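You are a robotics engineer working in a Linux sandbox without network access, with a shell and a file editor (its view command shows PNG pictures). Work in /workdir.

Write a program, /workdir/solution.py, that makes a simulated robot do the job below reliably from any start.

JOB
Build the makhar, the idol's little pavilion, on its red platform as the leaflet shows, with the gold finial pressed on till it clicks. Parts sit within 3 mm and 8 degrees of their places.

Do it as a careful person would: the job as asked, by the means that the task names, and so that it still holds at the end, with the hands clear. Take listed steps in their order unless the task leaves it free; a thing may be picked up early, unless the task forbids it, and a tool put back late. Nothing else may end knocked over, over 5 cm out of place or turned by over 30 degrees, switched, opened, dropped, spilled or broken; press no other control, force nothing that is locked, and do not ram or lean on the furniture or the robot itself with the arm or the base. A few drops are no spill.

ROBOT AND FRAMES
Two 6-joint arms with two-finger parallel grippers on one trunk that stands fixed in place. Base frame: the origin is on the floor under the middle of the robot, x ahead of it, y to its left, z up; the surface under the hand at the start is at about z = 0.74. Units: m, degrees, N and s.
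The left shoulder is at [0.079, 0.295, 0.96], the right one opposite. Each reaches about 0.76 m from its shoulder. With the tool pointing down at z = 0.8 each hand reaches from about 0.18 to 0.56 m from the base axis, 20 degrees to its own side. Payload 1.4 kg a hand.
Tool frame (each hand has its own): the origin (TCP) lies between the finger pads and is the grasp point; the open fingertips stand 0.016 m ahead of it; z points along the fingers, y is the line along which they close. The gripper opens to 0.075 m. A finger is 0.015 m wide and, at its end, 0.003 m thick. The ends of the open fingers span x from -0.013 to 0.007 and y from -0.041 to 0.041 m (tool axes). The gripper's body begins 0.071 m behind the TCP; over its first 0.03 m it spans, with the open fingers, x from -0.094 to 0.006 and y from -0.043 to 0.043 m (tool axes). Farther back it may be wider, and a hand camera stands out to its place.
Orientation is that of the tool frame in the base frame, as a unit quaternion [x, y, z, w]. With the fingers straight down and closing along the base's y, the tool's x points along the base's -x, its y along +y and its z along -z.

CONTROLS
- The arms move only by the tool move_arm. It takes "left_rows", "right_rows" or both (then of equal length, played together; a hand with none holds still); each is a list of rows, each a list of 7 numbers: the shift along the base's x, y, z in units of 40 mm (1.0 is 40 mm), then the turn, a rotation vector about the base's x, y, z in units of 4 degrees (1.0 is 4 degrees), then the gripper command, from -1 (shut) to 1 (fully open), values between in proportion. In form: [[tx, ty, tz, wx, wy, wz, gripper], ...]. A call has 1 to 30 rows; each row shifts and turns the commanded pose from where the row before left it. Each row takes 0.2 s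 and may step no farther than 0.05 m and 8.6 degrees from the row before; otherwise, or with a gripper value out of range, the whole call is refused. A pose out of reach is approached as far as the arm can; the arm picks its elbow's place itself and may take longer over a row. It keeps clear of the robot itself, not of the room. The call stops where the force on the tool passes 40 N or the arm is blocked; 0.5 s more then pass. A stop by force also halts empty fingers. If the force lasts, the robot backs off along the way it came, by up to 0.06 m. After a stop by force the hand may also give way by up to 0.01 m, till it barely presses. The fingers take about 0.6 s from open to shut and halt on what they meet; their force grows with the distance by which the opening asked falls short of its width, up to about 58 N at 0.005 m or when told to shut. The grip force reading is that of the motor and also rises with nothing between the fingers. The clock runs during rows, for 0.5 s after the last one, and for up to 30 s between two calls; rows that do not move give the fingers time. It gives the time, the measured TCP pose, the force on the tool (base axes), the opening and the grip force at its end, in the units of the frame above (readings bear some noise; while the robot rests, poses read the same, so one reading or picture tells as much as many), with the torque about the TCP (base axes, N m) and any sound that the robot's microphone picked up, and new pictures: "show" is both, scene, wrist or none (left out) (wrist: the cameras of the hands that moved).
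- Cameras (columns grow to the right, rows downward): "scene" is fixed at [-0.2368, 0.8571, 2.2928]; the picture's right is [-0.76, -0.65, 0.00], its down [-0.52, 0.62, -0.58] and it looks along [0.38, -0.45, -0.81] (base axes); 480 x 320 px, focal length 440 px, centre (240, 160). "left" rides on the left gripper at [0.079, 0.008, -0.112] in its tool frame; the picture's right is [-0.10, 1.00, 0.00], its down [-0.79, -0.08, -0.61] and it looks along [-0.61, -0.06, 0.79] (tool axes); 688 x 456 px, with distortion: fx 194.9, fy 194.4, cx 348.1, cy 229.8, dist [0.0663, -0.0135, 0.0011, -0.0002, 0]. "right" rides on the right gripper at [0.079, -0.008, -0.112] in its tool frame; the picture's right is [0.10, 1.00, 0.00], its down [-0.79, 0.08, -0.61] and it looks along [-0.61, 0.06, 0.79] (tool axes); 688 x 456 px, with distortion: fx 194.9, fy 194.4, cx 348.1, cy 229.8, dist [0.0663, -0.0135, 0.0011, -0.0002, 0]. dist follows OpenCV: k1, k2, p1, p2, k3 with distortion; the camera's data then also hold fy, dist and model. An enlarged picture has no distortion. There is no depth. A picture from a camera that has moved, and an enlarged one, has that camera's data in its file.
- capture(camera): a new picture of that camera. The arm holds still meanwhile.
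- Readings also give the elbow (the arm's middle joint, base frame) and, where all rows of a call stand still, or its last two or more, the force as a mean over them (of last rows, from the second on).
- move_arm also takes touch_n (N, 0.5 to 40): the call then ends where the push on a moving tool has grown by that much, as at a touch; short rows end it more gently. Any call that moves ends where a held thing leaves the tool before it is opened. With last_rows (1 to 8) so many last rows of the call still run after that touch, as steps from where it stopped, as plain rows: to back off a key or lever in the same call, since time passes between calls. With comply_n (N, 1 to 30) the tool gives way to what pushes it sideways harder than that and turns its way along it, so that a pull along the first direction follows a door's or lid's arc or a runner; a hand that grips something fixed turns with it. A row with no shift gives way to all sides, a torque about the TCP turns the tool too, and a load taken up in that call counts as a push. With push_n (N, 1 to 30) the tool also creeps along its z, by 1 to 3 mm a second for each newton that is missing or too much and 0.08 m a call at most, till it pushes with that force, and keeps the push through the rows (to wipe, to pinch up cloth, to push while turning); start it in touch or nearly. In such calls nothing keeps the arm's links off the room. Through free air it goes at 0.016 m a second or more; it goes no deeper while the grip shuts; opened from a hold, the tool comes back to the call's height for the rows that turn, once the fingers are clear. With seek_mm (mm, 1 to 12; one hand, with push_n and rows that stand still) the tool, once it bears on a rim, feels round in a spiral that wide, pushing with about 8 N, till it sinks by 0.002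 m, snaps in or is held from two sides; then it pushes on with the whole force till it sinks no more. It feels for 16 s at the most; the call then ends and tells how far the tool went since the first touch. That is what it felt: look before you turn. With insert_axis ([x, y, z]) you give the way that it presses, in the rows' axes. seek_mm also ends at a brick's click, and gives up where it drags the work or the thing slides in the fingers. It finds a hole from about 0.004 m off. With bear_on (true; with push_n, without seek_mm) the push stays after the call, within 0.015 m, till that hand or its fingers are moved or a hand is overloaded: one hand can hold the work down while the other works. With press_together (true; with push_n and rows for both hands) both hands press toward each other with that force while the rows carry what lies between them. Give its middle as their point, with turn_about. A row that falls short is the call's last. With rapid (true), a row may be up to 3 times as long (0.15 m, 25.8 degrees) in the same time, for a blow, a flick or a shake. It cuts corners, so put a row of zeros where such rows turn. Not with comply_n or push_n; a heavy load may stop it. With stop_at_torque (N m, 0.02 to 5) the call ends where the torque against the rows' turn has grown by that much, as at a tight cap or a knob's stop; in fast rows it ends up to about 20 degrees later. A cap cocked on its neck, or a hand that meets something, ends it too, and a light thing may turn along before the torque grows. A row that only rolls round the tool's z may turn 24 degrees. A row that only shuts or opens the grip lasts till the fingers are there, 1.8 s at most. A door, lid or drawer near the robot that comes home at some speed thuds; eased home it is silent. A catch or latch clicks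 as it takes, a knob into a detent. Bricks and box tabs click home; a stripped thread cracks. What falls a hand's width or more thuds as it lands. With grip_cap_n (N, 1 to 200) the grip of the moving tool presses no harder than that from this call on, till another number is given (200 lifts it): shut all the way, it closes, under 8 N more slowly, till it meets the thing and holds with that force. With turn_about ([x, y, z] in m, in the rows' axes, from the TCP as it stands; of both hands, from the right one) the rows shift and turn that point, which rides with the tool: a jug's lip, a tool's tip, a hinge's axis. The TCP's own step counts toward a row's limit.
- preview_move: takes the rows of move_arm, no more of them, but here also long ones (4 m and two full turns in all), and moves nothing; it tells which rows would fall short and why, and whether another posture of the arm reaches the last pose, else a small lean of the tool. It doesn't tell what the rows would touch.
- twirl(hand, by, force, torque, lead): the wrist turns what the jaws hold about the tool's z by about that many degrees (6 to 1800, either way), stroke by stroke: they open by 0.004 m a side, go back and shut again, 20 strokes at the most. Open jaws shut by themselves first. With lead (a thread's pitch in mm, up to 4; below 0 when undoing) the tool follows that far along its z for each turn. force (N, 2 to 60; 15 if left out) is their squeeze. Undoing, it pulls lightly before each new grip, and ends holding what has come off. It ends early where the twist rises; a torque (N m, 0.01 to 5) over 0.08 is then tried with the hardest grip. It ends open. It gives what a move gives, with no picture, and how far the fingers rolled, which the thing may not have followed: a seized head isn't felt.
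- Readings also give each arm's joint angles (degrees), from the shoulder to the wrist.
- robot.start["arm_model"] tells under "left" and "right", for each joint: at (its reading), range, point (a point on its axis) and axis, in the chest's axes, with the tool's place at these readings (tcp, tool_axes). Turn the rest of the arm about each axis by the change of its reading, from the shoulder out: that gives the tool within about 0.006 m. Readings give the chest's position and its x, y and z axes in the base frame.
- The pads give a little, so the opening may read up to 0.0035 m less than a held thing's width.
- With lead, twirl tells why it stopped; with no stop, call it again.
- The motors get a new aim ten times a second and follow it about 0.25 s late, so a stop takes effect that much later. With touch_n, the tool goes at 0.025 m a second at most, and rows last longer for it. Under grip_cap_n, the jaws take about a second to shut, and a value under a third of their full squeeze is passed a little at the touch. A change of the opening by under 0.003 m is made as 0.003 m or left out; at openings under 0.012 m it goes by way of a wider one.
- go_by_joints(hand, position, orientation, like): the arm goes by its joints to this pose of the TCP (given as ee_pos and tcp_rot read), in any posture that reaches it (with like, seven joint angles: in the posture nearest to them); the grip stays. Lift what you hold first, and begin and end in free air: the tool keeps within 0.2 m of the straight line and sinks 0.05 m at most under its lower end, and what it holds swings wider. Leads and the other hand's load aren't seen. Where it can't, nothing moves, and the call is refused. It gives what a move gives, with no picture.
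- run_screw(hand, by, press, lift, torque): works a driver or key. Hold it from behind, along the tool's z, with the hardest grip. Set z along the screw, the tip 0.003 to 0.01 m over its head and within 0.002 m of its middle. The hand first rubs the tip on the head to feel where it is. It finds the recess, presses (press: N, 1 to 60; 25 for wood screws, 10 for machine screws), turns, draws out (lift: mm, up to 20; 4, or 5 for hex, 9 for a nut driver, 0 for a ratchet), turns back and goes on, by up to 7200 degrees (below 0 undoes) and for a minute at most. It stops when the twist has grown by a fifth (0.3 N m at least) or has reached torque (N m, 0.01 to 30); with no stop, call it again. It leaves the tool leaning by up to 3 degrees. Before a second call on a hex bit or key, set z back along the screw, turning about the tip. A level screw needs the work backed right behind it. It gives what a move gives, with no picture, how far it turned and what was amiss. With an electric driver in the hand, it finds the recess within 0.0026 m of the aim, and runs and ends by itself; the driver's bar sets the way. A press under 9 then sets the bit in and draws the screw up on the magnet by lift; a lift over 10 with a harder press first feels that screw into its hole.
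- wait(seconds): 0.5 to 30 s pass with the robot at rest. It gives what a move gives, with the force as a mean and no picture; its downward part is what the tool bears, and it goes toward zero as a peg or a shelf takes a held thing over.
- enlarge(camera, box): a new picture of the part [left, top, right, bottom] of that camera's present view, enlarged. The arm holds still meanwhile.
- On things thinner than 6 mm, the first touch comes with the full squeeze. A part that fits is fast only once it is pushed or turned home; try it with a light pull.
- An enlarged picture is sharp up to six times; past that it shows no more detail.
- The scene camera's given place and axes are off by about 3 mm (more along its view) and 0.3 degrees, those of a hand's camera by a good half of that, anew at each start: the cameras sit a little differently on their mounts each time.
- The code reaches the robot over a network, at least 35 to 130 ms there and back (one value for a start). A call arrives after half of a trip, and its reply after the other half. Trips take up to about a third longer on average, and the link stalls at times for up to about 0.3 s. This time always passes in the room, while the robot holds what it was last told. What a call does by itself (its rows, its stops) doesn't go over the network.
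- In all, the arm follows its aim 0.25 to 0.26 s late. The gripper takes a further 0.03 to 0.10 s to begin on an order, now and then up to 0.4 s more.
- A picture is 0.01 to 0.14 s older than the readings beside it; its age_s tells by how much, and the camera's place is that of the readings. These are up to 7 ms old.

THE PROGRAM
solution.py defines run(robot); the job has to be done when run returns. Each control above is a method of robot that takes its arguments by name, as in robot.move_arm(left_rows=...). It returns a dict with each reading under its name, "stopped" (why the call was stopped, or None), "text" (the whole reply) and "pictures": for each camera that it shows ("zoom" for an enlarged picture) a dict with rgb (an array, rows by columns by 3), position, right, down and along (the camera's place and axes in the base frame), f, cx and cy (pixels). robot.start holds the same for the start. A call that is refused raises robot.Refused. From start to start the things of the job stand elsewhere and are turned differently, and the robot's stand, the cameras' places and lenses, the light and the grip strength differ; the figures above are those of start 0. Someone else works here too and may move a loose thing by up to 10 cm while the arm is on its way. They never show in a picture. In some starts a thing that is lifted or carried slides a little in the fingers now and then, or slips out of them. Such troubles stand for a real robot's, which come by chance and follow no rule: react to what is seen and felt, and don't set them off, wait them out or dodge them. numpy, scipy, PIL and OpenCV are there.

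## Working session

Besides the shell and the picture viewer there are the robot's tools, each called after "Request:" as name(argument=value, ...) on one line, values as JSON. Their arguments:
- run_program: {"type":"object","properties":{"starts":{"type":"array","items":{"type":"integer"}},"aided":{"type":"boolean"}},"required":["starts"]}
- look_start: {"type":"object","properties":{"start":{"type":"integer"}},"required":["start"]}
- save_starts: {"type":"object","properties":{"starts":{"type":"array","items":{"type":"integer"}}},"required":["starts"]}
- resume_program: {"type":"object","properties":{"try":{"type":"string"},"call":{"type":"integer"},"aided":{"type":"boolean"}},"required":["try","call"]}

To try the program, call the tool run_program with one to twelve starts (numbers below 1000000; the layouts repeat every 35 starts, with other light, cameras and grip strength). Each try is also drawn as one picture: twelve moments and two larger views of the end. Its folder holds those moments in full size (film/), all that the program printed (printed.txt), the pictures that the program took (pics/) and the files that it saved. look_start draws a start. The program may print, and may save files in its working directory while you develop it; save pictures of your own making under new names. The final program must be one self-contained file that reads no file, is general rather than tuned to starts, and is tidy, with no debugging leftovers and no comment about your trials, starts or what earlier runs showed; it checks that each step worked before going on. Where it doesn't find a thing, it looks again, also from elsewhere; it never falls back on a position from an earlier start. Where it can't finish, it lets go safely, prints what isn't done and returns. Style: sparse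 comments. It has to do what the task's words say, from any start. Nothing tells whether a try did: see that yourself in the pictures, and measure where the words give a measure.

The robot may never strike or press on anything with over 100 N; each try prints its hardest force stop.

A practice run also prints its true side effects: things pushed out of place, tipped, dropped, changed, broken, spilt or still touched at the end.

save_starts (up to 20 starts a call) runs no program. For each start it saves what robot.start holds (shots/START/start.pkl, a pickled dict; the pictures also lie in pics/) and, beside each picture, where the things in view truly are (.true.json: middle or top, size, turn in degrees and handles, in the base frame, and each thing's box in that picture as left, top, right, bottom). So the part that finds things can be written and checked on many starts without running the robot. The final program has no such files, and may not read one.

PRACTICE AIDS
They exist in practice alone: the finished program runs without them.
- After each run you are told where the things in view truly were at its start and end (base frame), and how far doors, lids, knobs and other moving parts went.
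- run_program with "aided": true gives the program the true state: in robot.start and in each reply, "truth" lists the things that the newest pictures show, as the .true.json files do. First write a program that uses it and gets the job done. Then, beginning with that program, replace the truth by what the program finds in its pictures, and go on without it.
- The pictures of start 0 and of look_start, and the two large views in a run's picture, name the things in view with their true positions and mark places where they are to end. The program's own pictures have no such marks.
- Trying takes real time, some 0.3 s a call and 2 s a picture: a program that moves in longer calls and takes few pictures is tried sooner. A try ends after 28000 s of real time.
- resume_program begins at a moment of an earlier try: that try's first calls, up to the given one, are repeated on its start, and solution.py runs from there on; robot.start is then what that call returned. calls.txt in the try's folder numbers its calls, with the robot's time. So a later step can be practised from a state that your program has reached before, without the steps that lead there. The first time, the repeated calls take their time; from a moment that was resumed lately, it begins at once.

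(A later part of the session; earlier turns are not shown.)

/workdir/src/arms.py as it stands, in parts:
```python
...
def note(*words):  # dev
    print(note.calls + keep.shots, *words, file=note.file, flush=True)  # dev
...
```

```bash
cd /workdir && cat src/eyes.py
```

```text
from arms import *

# tool position, heading and lean
TOUR = [(0.30, 0.28, 1.02, 0, 15), (0.29, 0.09, 1.0, -10, 20), (0.42, 0.14, 1.03, -45, 30), (0.46, 0.34, 1.04, 15, 30),
        (0.36, 0.50, 1.0, 50, 5), (0.27, 0.36, 0.98, -40, -5)]
WIDE = np.array([[70, 0], [618, 363]])
KIT = {"platform": 1, "roof": 1, "rack": 1, "board": 1, "leaflet": 1, "back panel": 1, "arch": 2, "pillar": 4, "beam": 2,
       "railing": 2, "seat": 1, "orange dome": 1, "green dome": 1, "corner dome": 4, "finial": 1}
YELLOWS = ("seat", "corner dome", "finial")
FAMILY = [RED, ORANGE, YELLOW, YELLOW, GREEN, CREAM, WOOD, HOLE, BLACK]
CUBE = box(1, 1, (-1, 1))


def on_table(points):
    return (points[..., 0] > 0.16) & (points[..., 0] < 0.86) & (abs(points[..., 1]) < 0.85)


def white_balance(picture):
    """Gains that give the table top its usual colour."""
    u = np.stack(grid(np.arange(0, picture.size[0], 4), np.arange(0, picture.size[1] // 2, 4)), 1)
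    spots = picture.on_plane(u, TABLE)
    u = u[on_table(spots) & (spots[:, 0] > 0.3)]
    c = picture.rgb[u[:, 1], u[:, 0]] + 1.0
    c = c[(c.max(1) < 248) & (c.min(1) > 0.62 * c.max(1))]
    if len(c) < 100:
        return np.ones(3)
    c = c[c[:, 2] > 0.6 * np.percentile(c[:, 2], 90)]
    gains = np.clip([1.04, 1, 0.89] / np.median(c / c[:, 1:2], 0), 0.85, 1.18)
    return gains / gains.min()


@lru_cache(None)
def postures(name):
    """Many easy tool poses over the table."""
    q = np.random.default_rng(1).uniform(LOW, HIGH, (60000, 6)) * [0.75, 0.7, 1, 1, 0.6, 0.85]
    T = forward(BASE[name], q[strain(q) < 0.7])
    return T[(abs(T[:, 2, 3] - 1.02) < 0.2) & (T[:, 0, 3] > 0.18) & (T[:, 2, 2] < 0.2) & (T[:, 0, 2] > -0.5)]


class Eyes:
    def __init__(self, arms):
        self.arms, self.robot, self.world = arms, arms.robot, arms.world
        self.recent, self.moment = [], None
        for hand in self.world.hands.values():
            hand.lens = self.robot.start["pictures"][hand.name]
            hand.mount, hand.mount_known = inv(hand.read) @ camera_pose(hand.lens), False
            hand.finder = Picture(hand.lens, hand.camera)
            hand.gains = white_balance(hand.finder)

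    def frame(self, hand, points):
        """The box round some points in the hand camera's own, distorted picture."""
        p, lens = apply(inv(hand.camera), points), hand.lens
        xy = np.clip(p[:, :2] / np.maximum(p[:, 2:], 0.01), -1.7, 1.7)
        r2 = np.minimum((xy ** 2).sum(1, keepdims=True), 3.5)
        u = lens["f"] * xy * (1 + lens["dist"][0] * r2 + lens["dist"][1] * r2 ** 2) + [lens["cx"], lens["cy"]]
        return np.clip([u.min(0) - 3, u.max(0) + 3], 0, hand.finder.size)

    def shoot(self, hand, need):
        """An enlarged picture that covers the box `need`; one that was taken since the last move may serve."""
        if self.moment is not self.arms.reply:
            self.recent, self.moment = [], self.arms.reply
        size = hand.finder.size
        half = size / 2 * max(1 / 6, *(need[1] - need[0]) / size)
        for taker, (lo, hi), picture in self.recent:
            if taker is hand and (lo <= need[0]).all() and (hi >= need[1]).all() and hi[0] - lo[0] < 3 * half[0]:
                picture.T = hand.camera
                return picture
        middle = np.clip(need.mean(0), half, size - half)
        cut = np.array([np.floor(middle - half), np.ceil(middle + half)]).clip(0, size)
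        reply = self.robot.enlarge(camera=hand.name, box=[int(v) for v in cut.ravel()])
        picture = Picture(reply["pictures"]["zoom"], hand.camera, hand.gains)
        picture.number = keep.shots, hand.gains; keep.shots += 1  # dev
        self.recent = [(hand, cut, picture)] + self.recent[:5]
        return picture

    def check_mount(self, hand):
        """Corrects the camera's place on the hand by where it sees the fingertips."""
        if not hand.mount_known and hand.width > OPEN - 0.4 * MM:
            picture = self.shoot(hand, self.frame(hand, apply(hand.T, box(20, 58, (-20, 26), (-5, 0)) * MM)))
            picture.T = hand.mount
            fit = picture.fit(JAWS, np.eye(4), np.diag(loose(2.5, 0.03)), [])
            note("MOUNT", hand.name, round(fit.quality, 2), fit.T[:3, 3] / MM)  # dev
            if fit.quality > 0.75:
                hand.mount, hand.mount_known = inv(fit.T) @ hand.mount, True

    def sees(self, hand, body):
        """The points of a body's outline that are in view, and their share of the whole."""
        eye = hand.camera[:3, 3]
        points = apply(body.T, body.shape.edges(apply(inv(body.T), eye))[:, :3])
        points = points[::1 + len(points) // 60]
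        hand.finder.T = hand.camera
        u = hand.finder.project(points)[0]
        seen = (abs(u - hand.finder.c) < 0.45 * hand.finder.size).all(1)
        seen &= first_hit(eye, unit(points - eye), self.world.screens(hand, body.centre, body))[0] > norm(points - eye, axis=1) - 0.003
        return points[seen], seen.mean()

    def viewpoint(self, hand, bodies, elevation, unlike, distance=0.2, keep_off=None):
        """A tool pose that shows some bodies well, from another side than the places `unlike`."""
        target, now = np.mean([b.centre for b in bodies], 0), hand.T
        tools = np.concatenate([[now], shifted(postures(hand.name), hand.root - hand.base)])
        cameras = tools @ hand.mount
        to = target - cameras[:, :3, 3]
        x, y, z = np.einsum("nij,ni->jn", cameras[:, :3, :3], unit(to))
        reach = distance + 0.7 * max(b.shape.radius for b in bodies)
        cost = (np.log(norm(to, axis=1) / reach) / 0.5) ** 2 + 1.5 * x ** 2 + 3 * (y + 0.3) ** 2 + 9 * (z < 0.6)
        cost += ((deg(np.arcsin(-unit(to)[:, 2])) - elevation) / 28) ** 2 + sum(1.5 * (unit(to) @ unit(target - p)) ** 2 for p in unlike)
        q, route = joints(hand.root, tools, stretch=True), self.arms.route(hand)
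        cost[1:] += 0.3 + 1.2 * route.length(q[1:], q[0])
        route.others = route.others if keep_off is None else keep_off.reshape(-1, 4)
        order = np.argsort(cost)[:150]
        best = np.inf, None
        for k in order[route.gaps(q[order])[0].min(1) > 0.03]:
            if cost[k] < best[0]:
                hand.T = tools[k]
                best = min(best, (cost[k] + 5 * np.mean([(1 - self.sees(hand, b)[1]) ** 2 for b in bodies]), k))
        hand.T = now
        return best[0], None if best[1] is None else tools[best[1]]

    def visit(self, hand, T):
        """Takes a camera to a pose. If there's no way there, the view from where it got to has to do."""
        hand.jaw = hand.jaw if hand.load else OPEN
        with suppress(Trouble):
            if T is not None and norm(T - hand.T) > 0.01:
                self.arms.go(hand, T)

    def approach(self, body, elevation=55, distance=0.2):
        """Brings the camera of a free hand to where it shows a body well, from a new side."""
        free = [hand for hand in self.world.hands.values() if not hand.load]
        views = [(*self.viewpoint(hand, [body], elevation, body.views[-3:], distance), hand) for hand in free]
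        _, T, hand = min(views, key=lambda view: view[0])
        self.visit(hand, T)
        body.views.append(hand.camera[:3, 3])
        return hand

    def look(self, hand, body):
        """Measures a body. Returns whether it is there; None if it's out of view."""
        points, share = self.sees(hand, body)
        if share < 0.2 or len(points) < 4:
            return None
        if body.name == "back panel" and isinstance(body.parent, Body):
            self.world.loosen(body, loose(0.1, [3, 0, 0]), body.T)  # it rocks in its slot
        margin = 3 * np.sqrt(np.diag(self.world.spread(body, hand))[:3]) + 0.004
        picture = self.shoot(hand, self.frame(hand, (points[:, None] + margin * CUBE).reshape(-1, 3)))
        before = body.T, hand.T  # dev
        fit = self.world.track(picture, hand, body)
        fit.shape = body.shape  # dev
        note("LOOK", hand.name, body.name, "share %.2f n %d q %.2f s %.0f" % (share, fit.count, fit.quality, fit.surprise), difference(before[0], apply(before[0], body.shape.centre), fit.T) * np.repeat([1000, 57.3], 3), getattr(fit, "shaken", "") if fit.good else "MISS", keep(picture, fit))  # dev
        if not fit.good and (share < 0.45 or fit.count < 30 or norm(body.centre - picture.T[:3, 3]) > 0.55):
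            return None
        body.misses += not fit.good
        return fit.good or (None if fit.quality > 0.4 and body.hits > 1 else False)

    def relocate(self, part):
        """Finds a held part that has slid far down in the fingers."""
        hand, poses = self.approach(part, 20), shifted(part.T, -np.arange(0, 0.09, 0.01)[:, None] * UP)
        picture = self.shoot(hand, self.frame(hand, np.vstack([apply(T, 1.2 * part.shape.corners) for T in poses])))
        fits = [picture.fit(part.shape, T, np.diag(loose(4, 8)), self.world.screens(hand, part.centre, part)) for T in poses]
        fit = max(fits, key=lambda f: (f.quality - 0.55) * f.count)
        note("RELOCATE", part.name, round(fit.quality, 2), difference(part.T, part.centre, fit.T) * np.repeat([1000, 57.3], 3))  # dev
        self.world.put(part, fit.T if fit.quality > 0.55 else poses[2], loose(4, 5), part.parent)
        for watcher in (part.parent, hand):
            self.look(watcher, part)

    def blobs(self, hand, paint, level, thin=False):
        """Where on a level lie patches of a paint that no known thing explains, and their areas."""
        picture, grain = self.shoot(hand, WIDE), (1, 1) if thin else (3, 3)
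        mask = (cv2.blur(PAINTS[THIN_RED if thin else paint, colour_index(picture.rgb)], grain) > (0.8 if paint == WOOD else 0.45)).astype(np.uint8)
        u = np.argwhere(mask)[:, ::-1]
        spots = picture.on_plane(u, level + 0.012)
        stray = ~on_table(spots) if level == TABLE else norm(spots - self.world.named("roof")[0].T[:3, 3], axis=1) > 0.13
        mask[u[stray, 1], u[stray, 0]] = 0
        for shape, T in self.world.things(*[b for b in self.world.bodies if b.doubtful]):
            for solid in shape.solids:
                corners, z = picture.project(apply(T, solid.points))
                if z.min() > 0.01 and (FAMILY[solid.paint] == paint or solid.paint == CREAM and paint in (YELLOW, RED)):
                    hull = cv2.convexHull(np.rint(corners).astype(np.int32))
                    cv2.polylines(cv2.fillConvexPoly(mask, hull, 0), [hull], True, 0, 3)
        mask = cv2.morphologyEx(mask, cv2.MORPH_CLOSE, np.ones((3, 3)))
        mask = cv2.morphologyEx(mask, cv2.MORPH_OPEN, np.ones(grain))
        labels, found = cv2.connectedComponents(mask)[1], []
        for k in np.flatnonzero(np.bincount(labels.ravel()) > 3)[1:]:
            u = np.argwhere(labels == k)[:, ::-1]
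            spots = picture.on_plane(u, level + 0.012)
            spot = np.average(spots, 0, picture.project(spots)[1] ** 3)
            ray = spot - picture.T[:3, 3]
            found.append((spot, len(u) * (ray @ picture.T[:3, 2]) ** 3 / norm(ray) / picture.f ** 2))
        return sorted(found, key=lambda blob: -blob[1])

    def trials(self, hand, spot, shape):
        """Fits of a shape in its resting poses on the ray to `spot`."""
        eye, fixed = hand.camera[:3, 3], shape.name in FIXTURES

        def along(height):
            return eye + (spot - eye) * (height - eye[2]) / (spot[2] - eye[2])

        grounds = [TABLE if fixed else self.world.ground(along(spot[2] + 0.008) + 0.6 * shape.radius * out) for out in spokes(5)]
        grounds += [TABLE + 0.012] * 5 * (not fixed and not self.world.named("board" if spot[1] > 0 else "rack"))
        ground, uneven, poses = np.mean(grounds), np.ptp(grounds) > 0.003 or shape.name == "arch", []
        for k, T in enumerate(shape.rests):
            yaws = np.arange(0, 360 if k else 360 / len(symmetries(shape)), 20 if shape.radius < 0.03 else 10 if k else 7.5)
            yaws = {"rack": [0], "board": [0], "leaflet": [-98, -90, -82]}.get(shape.name, yaws)
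            poses.append(pose(along(ground + apply(T, shape.middle)[2]) * [1, 1, 0] + ground * UP, yaw=rad(yaws)) @ T)
        corners = np.vstack([apply(T, shape.middle + 1.35 * (shape.corners - shape.middle)) for T in np.vstack(poses)])
        picture = self.shoot(hand, self.frame(hand, corners))
        k = int(np.log2(max(shape.radius * picture.f / picture.project(spot)[1] / 13, 1)))
        exact = fixed and shape.name != "leaflet"
        variances = loose(0.2, [0.1, 0.1, 6]) if exact else loose(5, 9) if uneven else loose(1, [2, 2, 9])
        variances[:2] = max(0.015, shape.radius / 6) ** 2
        prior = np.linalg.inv(np.diag(variances) + self.world.spread(hand, None, spot))
        rough = [sorted((picture.sweep(shape, T, k) for T in group), key=lambda found: -found[0])[:3] for group in poses]
        passes = [(j, 9) for j in range(max(k - 2, 1), -1, -1)] + [(0, 5)]
        screens = self.world.screens(hand, spot, *[b for b in self.world.bodies if b.doubtful or b.parent and fixed])
        starts = [T for group in rough for rank, (score, T) in enumerate(group) if score >= (0.85 if rank else 0.5) * max(g[0][0] for g in rough)]
        tilts = [0 * UP] + list(rad(13) * spokes(6)) * (uneven and not shape.round)
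        for T, tilt in [(T, tilt) for T in starts for tilt in tilts]:
            fit = picture.refine(shape, T, prior, np.r_[0, 0, 0, tilt], screens, passes)
            fit.quality *= fit.count > 0.6 * len(picture.outline(shape, fit.T, [], 3)[0])
            if shape.name == "seat" and abs(fit.T[2, 2]) > 0.7:
                fit.quality *= picture.speckled(apply(fit.T, shape.centre) + 0.009 * UP, 0.016) == (fit.T[2, 2] > 0)
            fit.shape, fit.guess, fit.variances = shape, T, variances
            fit.picture = picture  # dev
            yield fit

    def fallen_pillars(self, hand, level):
        """Fits of a pillar that lies with its three red rings on unexplained patches."""
        shape, variances, eye = SHAPES["pillar"], loose(8, 6), hand.camera[:3, 3]
        rings = [spot for spot, area in self.blobs(hand, RED, level, thin=True) if area < 4e-4][:40]
        for a, b in [(a, b) for a in rings for b in rings if 0.085 < norm(a - b) < 0.135 and norm(rings - (a + b) / 2, axis=1).min() < 0.006]:
            a, b = (eye + (p - eye) * min(1, 0.099 / norm(a - b)) for p in (a, b))
            T = pose(a + 0.007 * unit(a + b - 2 * eye), Rotation.align_vectors([b - a], [UP])[0].as_matrix()) @ pose(-0.0237 * UP)
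            picture = self.shoot(hand, self.frame(hand, np.vstack([p + 0.03 * CUBE for p in apply(T, [shape.lo, shape.hi])])))
            fit = picture.fit(shape, T, np.diag(variances), self.world.screens(hand, a, *[b for b in self.world.bodies if b.doubtful]))
            fit.shape, fit.guess, fit.variances = shape, T, variances
            fit.picture = picture  # dev
            yield fit

    def identify(self, hand, spot, shapes):
        return self.adopt(hand, [fit for shape in shapes for fit in self.trials(hand, spot, shape)])

    def adopt(self, hand, fits):
        """Adds the best of some fits to the known things, if it is good."""
        if not fits:
            return None
        fit = max(fits, key=lambda f: (f.quality - 0.45 - 0.003 * f.surprise + 0.05 * (f.T[2, 2] > 0.8)) * f.count)
        name, world = fit.shape.name, self.world
        note("IDENT", hand.name, fit.T[:3, 3].round(3), name, "n %d q %.2f s %.0f tilt %.0f" % (fit.count, fit.quality, fit.surprise, deg(np.arccos(min(1, fit.T[2, 2])))), {s.name: round(float(max(f.quality for f in fits if f.shape is s)), 2) for s in {f.shape for f in fits}}, keep(fit.picture, fit))  # dev
        if fit.quality < 0.63 or fit.count < 30 or fit.surprise > 40 or not (fit.shape.round or name in self.missing()):
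            return None
        body = world.add(name, fit.T if name == "leaflet" else fit.guess, fit.variances)
        if name != "leaflet":
            world.sighted(body, hand, fit)
        for old in sorted([b for b in world.bodies if b.doubtful], key=lambda b: norm(b.centre - body.centre)):
            same = FAMILY[old.shape.paint] == FAMILY[body.shape.paint] and norm(old.centre - body.centre) < 0.02
            if same or old.name == name and len(world.named(name)) > KIT[name]:
                world.forget(old, body)
        if name == "rack":
            parts = [world.add(part, body.T @ pose(np.array([x, y, z]) * MM, yaw=rad(yaw)), loose([1.5, 1.5, 0.5], 0.7), body)
                     for part, x, y, z, yaw in RACK_PLACES]
            self.confirm(hand, parts)
            if sum(b.hits - 2 * b.misses for b in parts) < 2:
                for wrong in set(parts + [body]) & set(world.bodies):
                    world.forget(wrong)
        return body

    def missing(self):
        return [name for name, count in KIT.items() if sum(not b.doubtful for b in self.world.named(name)) < count]

    def confirm(self, hand, bodies):
        """Measures some bodies, and forgets those that are mostly missed."""
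        for body in sorted(bodies, key=lambda b: list(KIT).index(b.name)):
            bears = body.placed or any(b.parent is body for b in self.world.bodies)
            if body.name != "leaflet" and self.look(hand, body) is False and body.misses > max(2 * body.hits - 2, 1) and not bears:
                note("FORGET", body.name)  # dev
                self.world.forget(body)

    def search(self, hand, level=TABLE):
        """Looks for the missing things in what this hand's camera shows now."""
        if "pillar" in self.missing() and self.world.named("rack"):
            self.adopt(hand, list(self.fallen_pillars(hand, level)))
        for turn_, paint in enumerate((RED, WOOD, RED, ORANGE, GREEN, YELLOW)):
            names = [name for name in KIT if FAMILY[SHAPES[name].paint] == paint and (turn_ or name == "platform")]
            for spot, area in self.blobs(hand, paint, level)[:9] if set(names) & set(self.missing()) else ():
                barred = ["rack" if spot[1] > 0 else "board"] + [name for name in FIXTURES if name not in self.missing()]
                barred += [place[0] for place in RACK_PLACES if not self.world.named("rack")]
                shapes = [SHAPES[name] for name in names if 0.25 < area / SHAPES[name].area < 2.6 and name not in barred]
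                if any(s.name in self.missing() for s in shapes) and norm(spot - hand.camera[:3, 3]) < 0.66 + 8 * area:
                    self.identify(hand, spot, shapes)

    def survey(self, needed):
        """Tours the table with the free hands until each needed thing has been seen from two places."""
        for k, stop in enumerate(TOUR):
            for hand in [hand for hand in self.world.hands.values() if not hand.load]:
                if k > (len(needed) > 2) and not needed & set(self.missing()) and all(b.hits > 1 or b.name == "leaflet" for b in self.world.bodies):
                    return
                self.visit(hand, self.arms.posture(hand, *stop))
                note("TOUR", hand.name, k, self.missing() if k else "")  # dev
                self.check_mount(hand)
                loose_ = [b for b in self.world.bodies if not b.placed and not isinstance(b.parent, Hand)]
                self.confirm(hand, [b for b in loose_ if b.hits < 3 or b.misses or b.name in ("platform", "roof", "rack")])
                self.search(hand)

    def inspect(self, body):
        """Tells from close by what a small yellow part is, and which way up."""
        hand = self.approach(body)
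        body.misses += 1
        found = self.identify(hand, body.centre, [SHAPES[name] for name in YELLOWS if (name == "seat") == (body.name == "seat")])
        if found:
            found.views, found.hits = body.views, body.hits + 1
        else:
            body.misses -= 1
            self.confirm(hand, [body])

    def take_stock(self, *needed):
        """Searches until the needed things are found: first where they were last, then all over the table."""
        world, needed = self.world, set(needed)
        for again in range(3):
            for body in [b for b in world.bodies if b.doubtful] * 2:
                if body in world.bodies and body.doubtful:
                    hand = self.approach(body, 65, 0.32)
                    self.confirm(hand, {*world.named("platform"), *[body] * (body.hits > 0)})
                    self.search(hand)
                    if body in world.bodies and not body.hits:
                        self.confirm(hand, [body])
            for roof in world.named("roof"):
                if roof.placed and needed & set(self.missing()):
                    self.search(self.approach(roof, 35), roof.T[2, 3] + 0.006)
            if needed & set(self.missing()):
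                self.survey(needed)
            unsure = again and set(YELLOWS) & set(self.missing())
            for body in sorted(world.named(*YELLOWS), key=lambda b: b.centre[1]):
                if body.parent is None and body in world.bodies and not body.doubtful and (unsure or not body.views):
                    self.inspect(body)
            if not needed & set(self.missing()):
                return
```

```bash
cd /workdir && ls runs | tail -20 && grep -n "PICK\|TROUBLE\|LOOK.*arch\|HELD\|PLACED\|PLAN\|WIDTH" runs/061*/out.txt | cut -c1-190 | head -60
```

```text
056_start366
056_start374
056_start377
056_start405
057_start359
058_start359
059_start359
060_start383
060_start386
060_start394
060_start400
060_start401
060_start402
060_start407
060_start408
060_start409
060_start410
060_start412
060_start440
061_start401
2:538 PLAN arch [3.7, 6.7]
3:538 PICK arch right rest [ 0.54 -0.16  0.8 ] lean 60 grasp [-32.56   0.     6.9 ] [ 0.87  0.   -0.5 ]
5:541 LOOK right arch share 0.56 n 100 q 0.88 s 8 [-1.98 -1.04 -0.71  0.03  0.39 -0.12]  #1
12:549 WIDTH 21.0 for 22.0
15:552 LOOK right arch share 0.87 n 102 q 0.81 s 1 [ 0.13 -1.2   0.66 -0.08 -0.47 -0.05]  #2
16:552 HELD [1.36 0.44] width 21.0
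18:554 PICK arch left air [0.28 0.03 1.13] lean 67 grasp [-32.07   0.     8.83] [ 0.71  0.   -0.71]
20:557 LOOK left arch share 0.90 n 128 q 0.94 s 3 [ 0.49  1.41 -0.96  0.03  0.32 -0.16]  #3
22:559 LOOK left arch share 0.90 n 128 q 0.89 s 0 [ 0.1  -0.32 -0.02 -0.    0.09  0.02]  #4
24:561 WIDTH 21.0 for 22.0
28:566 LOOK left arch share 0.93 n 99 q 0.94 s 1 [ 0.32 -1.09  0.14 -0.08 -0.18  0.07]  #5
29:566 HELD [1.55 0.32] width 21.0
39:577 LOOK left arch share 0.85 n 94 q 0.86 s 0 [-0.06  0.   -0.06  0.1   0.03 -0.02]  #8
42:580 LOOK right arch share 0.82 n 163 q 0.80 s 4 [-0.33 -1.02  0.74  0.19 -0.27 -0.28]  #11
51:589 LOOK left arch share 0.78 n 87 q 0.87 s 0 [ 0.16 -0.05 -0.09 -0.01  0.05  0.01]  #13
54:592 LOOK right arch share 0.85 n 170 q 0.80 s 0 [ 0.1  -0.14 -0.12 -0.09  0.1  -0.17]  #16
66:603 LOOK left arch share 0.59 n 140 q 0.91 s 2 [-1.32  0.18 -2.09  0.51  0.12  0.02]  #17
68:605 LOOK right arch share 0.98 n 178 q 0.84 s 10 [ 1.31 -0.21  1.8  -0.41 -0.25  0.01]  #19
69:605 PLACED arch [0.82 0.15] [ 0.72 -0.27  0.29  0.09 -0.04  0.11] 0
71:605 PLAN arch [2.6]
72:605 PICK arch right rest [ 0.6  -0.11  0.8 ] lean 60 grasp [17.44 -0.    6.9 ] [ 0.87  0.   -0.5 ]
74:610 LOOK right arch share 0.62 n 87 q 0.80 s 5 [ 3.05  0.31 -9.51 -4.44 17.18 -5.03]  #20
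77:616 TROUBLE the arch has moved
78:616 PLAN arch [2.1]
79:616 PICK arch right rest [ 0.59 -0.12  0.8 ] lean 74 grasp [ 2.26 19.79  6.  ] [-0.13 -0.99 -0.  ]
81:623 LOOK right arch share 0.55 n 114 q 0.78 s 25 [ 1.15 -5.73  4.8   4.36  0.26 -2.07] 0.8 #21
83:625 LOOK right arch share 0.65 n 112 q 0.75 s 4 [-0.62  0.55 -0.21 -0.36 -0.29  0.21]  #22
85:627 WIDTH 21.0 for 12.0
88:630 TROUBLE the grip on the arch failed
89:630 PLAN arch [2.2]
90:630 PICK arch right rest [ 0.59 -0.17  0.8 ] lean 73 grasp [-37.26  19.79   6.  ] [ 0.13 -0.99 -0.  ]
92:635 LOOK right arch share 0.75 n 141 q 0.67 s 26 [ 0.01  3.43  5.76 -2.7  -1.21  4.43] 0.8 #23
94:637 LOOK right arch share 0.82 n 137 q 0.67 s 7 [ 1.52  1.39 -1.23  0.03  1.3   0.66]  #24
97:640 WIDTH 10.8 for 12.0
100:643 LOOK right arch share 0.58 n 86 q 0.80 s 10 [ 1.44 -0.23 -0.91  0.24  1.1   2.12]  #25
101:643 HELD [2.02 1.98] width 10.8
110:651 LOOK right arch share 0.60 n 73 q 0.93 s 3 [-0.29  0.63 -0.34 -0.53 -0.04  0.59]  #29
113:654 LOOK left arch share 0.91 n 157 q 0.75 s 4 [-6.13 -4.44  1.69  1.    0.83  5.92] 3 #32
123:664 LOOK right arch share 0.56 n 67 q 0.92 s 24 [ 4.64 -0.57 -0.55 -0.36 -0.55 -0.65] 0.8 #35
126:667 LOOK left arch share 0.87 n 151 q 0.82 s 2 [-1.14  0.21  0.19  0.06  0.18  0.28]  #38
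140:680 LOOK right arch share 0.93 n 146 q 0.84 s 1 [ 0.21 -1.74 -0.45 -0.35 -0.37 -0.81]  #40
142:682 LOOK left arch share 0.93 n 176 q 0.91 s 20 [-0.29  2.26 -0.16 -0.03  0.55  1.07] 0.4 #42
143:682 PLACED arch [1.15 0.37] [-1.15 -0.08 -0.11 -0.35 -0.07  0.09] 0
```

```bash
cd /workdir && cat src/arms.py
```

```text
from reach import *
from contextlib import suppress


class Trouble(Exception):
    pass


def note(*words):  # dev
    print(note.calls + keep.shots, *words, file=note.file, flush=True)  # dev
note.file, note.calls = open("/dev/null", "w"), 0  # dev
def keep(picture, fit):  # dev
    if not keep.folder: return ""  # dev
    from draw import overlay  # dev
    keep.n += 1  # dev
    cv2.imwrite(f"{keep.folder}/{keep.n}.jpg", overlay(picture, [fit])[..., ::-1])  # dev
    keep.log.append((keep.n, picture.number, picture.T, picture.f, picture.c, fit.T, fit.quality, fit.shape.name))  # dev
    return f"#{keep.n}"  # dev
keep.folder, keep.n, keep.log, keep.shots = None, 0, [], 0  # dev


class Arms:
    """Moves the arms. Joints stick, more so under weight, so each one's command has to lead it."""

    SLACK = rad([0, -0.18, -0.08, 0, 0, 0])
    STICK, STICK_BY_LOAD = rad([0.27, 0.15, 0.25, 0.55, 0.55, 0.39]), rad([0, 0.73, 0.35, 0.24, 0.2, 0])
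    STIFFNESS = np.array([80, 80, 80, 10, 10, 10])
    STRAIGHT = rad(42)  # with the elbow bent less, the hand trails its readings: it has to go slowly and settle

    def __init__(self, robot, world):
        self.robot, self.world = robot, world
        self.random = np.random.default_rng(0)
        self.reply, self.heard = robot.start, ""
        world.take(robot.start)
        for hand in world.hands.values():
            hand.aim, hand.astray, hand.drag, hand.steps = hand.read, False, np.zeros(6), 0
            hand.jaw = hand.last_jaw = OPEN

    def angles(self, hand):
        return joints(hand.base, hand.read, stretch=True)

    def lead(self, hand):
        return joints(hand.base, hand.aim, stretch=True) - self.angles(hand)

    def usual_lead(self, hand, q, way):
        return self.SLACK + (self.STICK + self.STICK_BY_LOAD * abs(hand.levers(q)[1])) * way / (abs(way) + rad(0.05))

    def call(self, control, **arguments):
        try:
            note.calls += 1  # dev
            return getattr(self.robot, control)(**arguments)
        except self.robot.Refused as refusal:
            raise Trouble(f"a move was refused: {refusal}")

    def take(self, hand, reply, aim):
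        self.reply, self.heard = reply, self.heard + str(reply.get("heard", ""))
        if "heard" in reply or "reach" in reply["text"] or reply["stopped"]: note("TEXT", reply["stopped"], [l for l in reply["text"].split("\n") if not l.startswith(("left_", "right_", "chest", "time", "left joints", "right joints", "stopped"))])  # dev
        self.world.take(reply)
        hand.aim = aim
        if reply["stopped"] or "out of reach" in reply["text"]:
            for each in self.world.hands.values() if reply["stopped"] else [hand]:
                each.aim, each.astray = each.read, True
            raise Trouble(reply["stopped"] or f"the {hand.name} arm fell short")
        for each in filter(self.slipped, self.world.hands.values()):
            raise Trouble(f"the {each.load.name} slipped")

    def slipped(self, hand):
        return hand.load is not None and hand.width < max(hand.held - 0.005, 0.003)

    def play(self, hand, aims):
        """Commands a list of tool poses, one row each. The fingers close once under way, and open only in the last rows."""
        if joints(hand.base, np.array([hand.aim, *aims][-8:]), stretch=True)[:, 2].min() < self.STRAIGHT:
            aims = aims + aims[-1:] * 5
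        jaws = ([min(hand.jaw, hand.last_jaw)] * len(aims) + [hand.jaw] * 3)[-len(aims):]
        jaws[:len(aims) // 4] = [hand.last_jaw] * (len(aims) // 4)
        hand.last_jaw = hand.jaw
        for first in range(0, len(aims), 30):
            poses = [hand.aim] + aims[first:first + 30]
            steps = [difference(a, a[:3, 3], b) for a, b in zip(poses, poses[1:])]
            rows = {hand.name + "_rows": [np.r_[d[:3] / 0.04, deg(d[3:]) / 4, 2 * jaw / OPEN - 1].tolist() for d, jaw in zip(steps, jaws[first:])]}
            if len(aims) > 5 and "short" in self.call("preview_move", **rows)["text"]:
                note("PREVIEW", self.robot.preview_move(**rows)["text"][:200]); note.calls += 1  # dev
                raise Trouble(f"the {hand.name} arm would fall short")
            self.take(hand, self.call("move_arm", **rows), poses[-1])

    def regain(self, hand):
        """After a move that was cut short, makes the commanded pose known again."""
        T = hand.read
        self.take(hand, self.call("go_by_joints", hand=hand.name, position=T[:3, 3].tolist(), like=list(self.reply[hand.name + "_joint angles"]),
                                  orientation=Rotation.from_matrix(T[:3, :3]).as_quat().tolist()), T)
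        hand.astray, hand.drag = False, np.zeros(6)

    def rows(self, hand, corners, pace):
        """Poses along straight lines in joint space, at most `pace` metres apart."""
        poses = []
        for a, b in zip(corners, corners[1:]):
            fine = forward(hand.base, np.linspace(a, b, 9))
            shift = norm(np.diff(fine[:, :3, 3], axis=0), axis=1).max()
            angle = norm(rotvec(fine[1:, :3, :3] @ fine[:-1, :3, :3].transpose(0, 2, 1)), axis=1).max()
            elbow = abs(b - a)[2] / rad(1 + 9 * ramp(min(a[2], b[2]), self.STRAIGHT - rad(6), self.STRAIGHT + rad(6)))
            n = 1 + int(max(8 * shift / pace, 8 * angle / rad(7.5), elbow))
            poses += list(forward(hand.base, np.linspace(a, b, n + 1)[1:]))
        return poses

    def grip(self, hand, opening):
        hand.jaw = opening
        self.play(hand, [hand.aim] * 2)

    def step(self, hand, T, touching=False, pace=0.008):
        """One short move towards the true tool pose T. In free air, what it misses by is learnt as drag."""
        if self.miss(hand, T).max() > 0.06:
            raise Trouble(f"the {hand.name} hand is far off its way")
        q, lead = self.angles(hand), self.lead(hand)
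        d = hand.joints_for(T) - q
        ahead = self.usual_lead(hand, q, d) + hand.drag
        self.play(hand, self.rows(hand, [q + lead, q + ahead + 0.15 * d], 0.03) + self.rows(hand, [q + ahead + 0.15 * d, q + ahead + d], pace))
        if not touching:
            hand.steps += 1
            blur = np.linalg.pinv(hand.levers(q)[0])[:, :3] * MM / rad(1)
            surprise = np.linalg.solve(np.eye(6) + blur @ blur.T, self.lead(hand) - ahead)
            hand.drag = np.clip(hand.drag + max(0.25, 0.6 / hand.steps) * surprise, -rad(2.5), rad(2.5))
        note("STEP", hand.name, int(touching), *np.r_[deg(q), deg(lead), deg(ahead), deg(d), deg(self.angles(hand) - q)].round(3), "|", difference(T, T[:3, 3], hand.T) * np.repeat([1000, 57.3], 3))  # dev

    def miss(self, hand, T, points=((0, 0, 0),)):
        """How far points in the tool's frame are from where T puts them: across and up."""
        d = apply(hand.T, points) - apply(T, points)
        return np.array([norm(d[:, :2], axis=1).max(), abs(d[:, 2]).max()])

    def settle(self, hand, T, within, points=((0, 0, 0),), tries=5, touching=False):
        """Steps until the miss is within so many mm, asking a little less each time."""
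        for attempt in range(tries):
            if (self.miss(hand, T, points) < np.array(within) * MM * (1 + 0.15 * attempt)).all():
                break
            self.step(hand, T, touching)

    def slide(self, hand, T, touching=False):
        """Goes along a straight line to T, correcting after each stride."""
        start = hand.T
        d = difference(start, start[:3, 3], T)
        n = 1 + int(norm(d[:3]) / (0.017 if touching else 0.027))
        for k in range(1, n + 1):
            self.step(hand, moved(start, start[:3, 3], d * k / n), touching)

    def bear(self, hand, T, force, stir=0.0, way=-UP):
        """Aims so far beyond the tool pose T that the held part presses on with a force, stirring it sideways."""
        q, arm = hand.joints_for(T), T[:3, :3] @ hand.load.local[:3, 3]
        forces = stir * np.vstack([spokes(5), spokes(5)[::-1], 0 * UP])[0 if stir else -1:] + force * way
        give = np.hstack([forces, np.cross(arm, forces)]) @ hand.levers(q)[0] / self.STIFFNESS
        aims = np.clip(q + self.SLACK + hand.drag + give, LOW, HIGH)
        self.play(hand, self.rows(hand, [self.angles(hand) + self.lead(hand), *aims], 0.014))
        note("BEAR", hand.name, force, difference(T, T[:3, 3], hand.T) * np.repeat([1000, 57.3], 3), self.reply[hand.name + "_ft_force"], "w %.1f" % (hand.width / MM))  # dev

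    def relax(self, hand):
        if hand.astray:
            with suppress(Trouble):
                self.regain(hand)
        q = self.angles(hand)
        self.play(hand, self.rows(hand, [q + self.lead(hand), q + self.SLACK], 0.02))

    def on_tool(self, hand):
        balls = tool_balls(hand.width)
        return balls if hand.load is None else np.vstack([balls, carry(part_balls(hand.load.shape), hand.load.local)])

    def balls(self, hand, T=None):
        return arm_balls(hand.root, joints(hand.root, hand.T if T is None else T, stretch=True), self.on_tool(hand))

    def route(self, hand):
        return Route(hand.root, self.on_tool(hand), self.world.things(hand.load), self.balls(self.world.other(hand)))

    def stand_off(self, hand, T, part):
        """How far to keep back from the tool pose T: clear of the part that is held there, if there is room."""
        distances = np.arange(8) * 0.01
        tools = shifted(T, -distances[:, None] * T[:3, 2])
        q = joints(hand.root, tools, stretch=True)
        gap = self.route(hand).gaps(q)[0][:, 2 * len(FINGER):].min(1)
        near = gaps(carry(tool_balls(0.0), tools), [(part.shape, part.T)], floor=0).min(1) < 0.024
        farther = (distances <= FAR) | near & (gap > 0.008) & (strain(q) < np.inf)
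        return distances[np.cumprod(farther & (gap >= min(gap[0], 0))).sum() - 1]

    def roomy(self, hand, T, part, opening):
        """An opening of the fingers at T that is wider than the given one, as far as there is room."""
        openings = np.minimum(opening + np.array([0, 0.008, 0.016]), OPEN)
        tools = shifted(T, -np.linspace(0, FAR, 3)[:, None, None] * T[:3, 2])
        gap = gaps(carry(tool_balls(openings), tools), self.world.things(part), self.balls(self.world.other(hand))).min(0)
        return openings[np.cumprod((gap > np.minimum(gap[0] - 0.3 * MM, 0.008)).all(1)).sum() - 1]

    def travel(self, hand, T):
        """Goes to T by a way that keeps clear of everything known."""
        ends = joints(hand.root, np.array([hand.T, T]), stretch=True)
        route = self.route(hand)
        for route.care in (1, 0.7, 0.5, 0.35, 0.25):
            path = route.find(*ends, self.random, round(120 / route.care))
            if path:
                break
        else:
            raise Trouble(f"no free way for the {hand.name} arm")
        corners = [self.angles(hand) + self.lead(hand)]
        for a, b in zip(path, path[1:]):
            corners += [hand.joints_for(forward(hand.root, q)) for q in np.linspace(a, b, 2 + int(abs(b - a).max() / rad(30)))[1:]]
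        last = corners[-1] - corners[-2]
        corners[-1] = corners[-1] + self.usual_lead(hand, corners[-1], 0.1 * last) + hand.drag * (hand.load is not None)
        corners.insert(-1, corners[-1] - 0.2 * last)
        hand.drag, hand.steps = hand.drag * (0.3 if hand.load is None else 0.8), 0
        self.play(hand, self.rows(hand, corners[:-1], 0.03 * route.care) + self.rows(hand, corners[-2:], 0.012))
        note("TRAVEL", hand.name, len(path), T[:3, 3], difference(T, T[:3, 3], hand.T) * np.repeat([1000, 57.3], 3), "care", route.care)  # dev
        if hand.astray:
            self.regain(hand)

    def posture(self, hand, x, y, z, yaw, lean):
        """A tool pose of the left hand, mirrored for the right one and swung inwards till the arm is clear of the shelf."""
        side = np.sign(hand.base[1])
        T = tool_pose([x, side * y, z] - hand.root, side * rad(yaw), rad(lean))
        tools = pose(hand.root, yaw=rad(np.arange(0, 60, 2))) @ T
        return tools[np.argmax(gaps(self.balls(hand, tools), [self.world.shelf], floor=0).min(1) > 0.03)]

    def rest_pose(self, hand):
        return self.posture(hand, 0.26, 0.44, 1.03, 20, 10)

    def park(self, hand):
        if norm(self.rest_pose(hand)[:3, 3] - hand.T[:3, 3]) > 0.03:
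            self.travel(hand, self.rest_pose(hand))

    def go(self, hand, T, *later):
        """Travels to T, after moving the other arm away if it is in the way there or at later poses."""
        other = self.world.other(hand)
        if other.load is None:
            if gaps(self.balls(hand, np.array([T, *later])), [], self.balls(other), floor=0).min() < 0.035:
                self.park(other)
            elif self.route(hand).find(*joints(hand.root, np.array([hand.T, T]), stretch=True), self.random, 16) is None:
                self.park(other)
        self.travel(hand, T)
```

```bash
cd /workdir && python tools/build.py && python tools/lint.py; cp solution.py keep/solution062.py; rm -rf keep/src062; cp -r src keep/src062; wc solution.py; grep -c "# dev\|note(" solution.py; grep -n "open(\|pickle\|truth\|\.json" solution.py | head; python -c "
for s in (429,436,475,445,421,415,423,426,432,438,442,447): print(s, s%35, end=' | ')"; ls runs | grep -E "start(429|436|475|445|421|415|423|426|432|438|442|447)$"; ls shots | tr '\n' ' '
```

```text
2557 lines
unused globals []
unused methods []
unread attributes []
defined twice []
long [] suspicious []
  2556  16849 134118 solution.py
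0
429 9 | 436 16 | 475 20 | 445 25 | 421 1 | 415 30 | 423 3 | 426 6 | 432 12 | 438 18 | 442 22 | 447 27 | 0 1 10 11 12 13 14 15 16 17 18 19 2 20 21 22 23 24 25 26 27 28 29 3 30 31 32 33 34 4 5 6 7 8 9 
```

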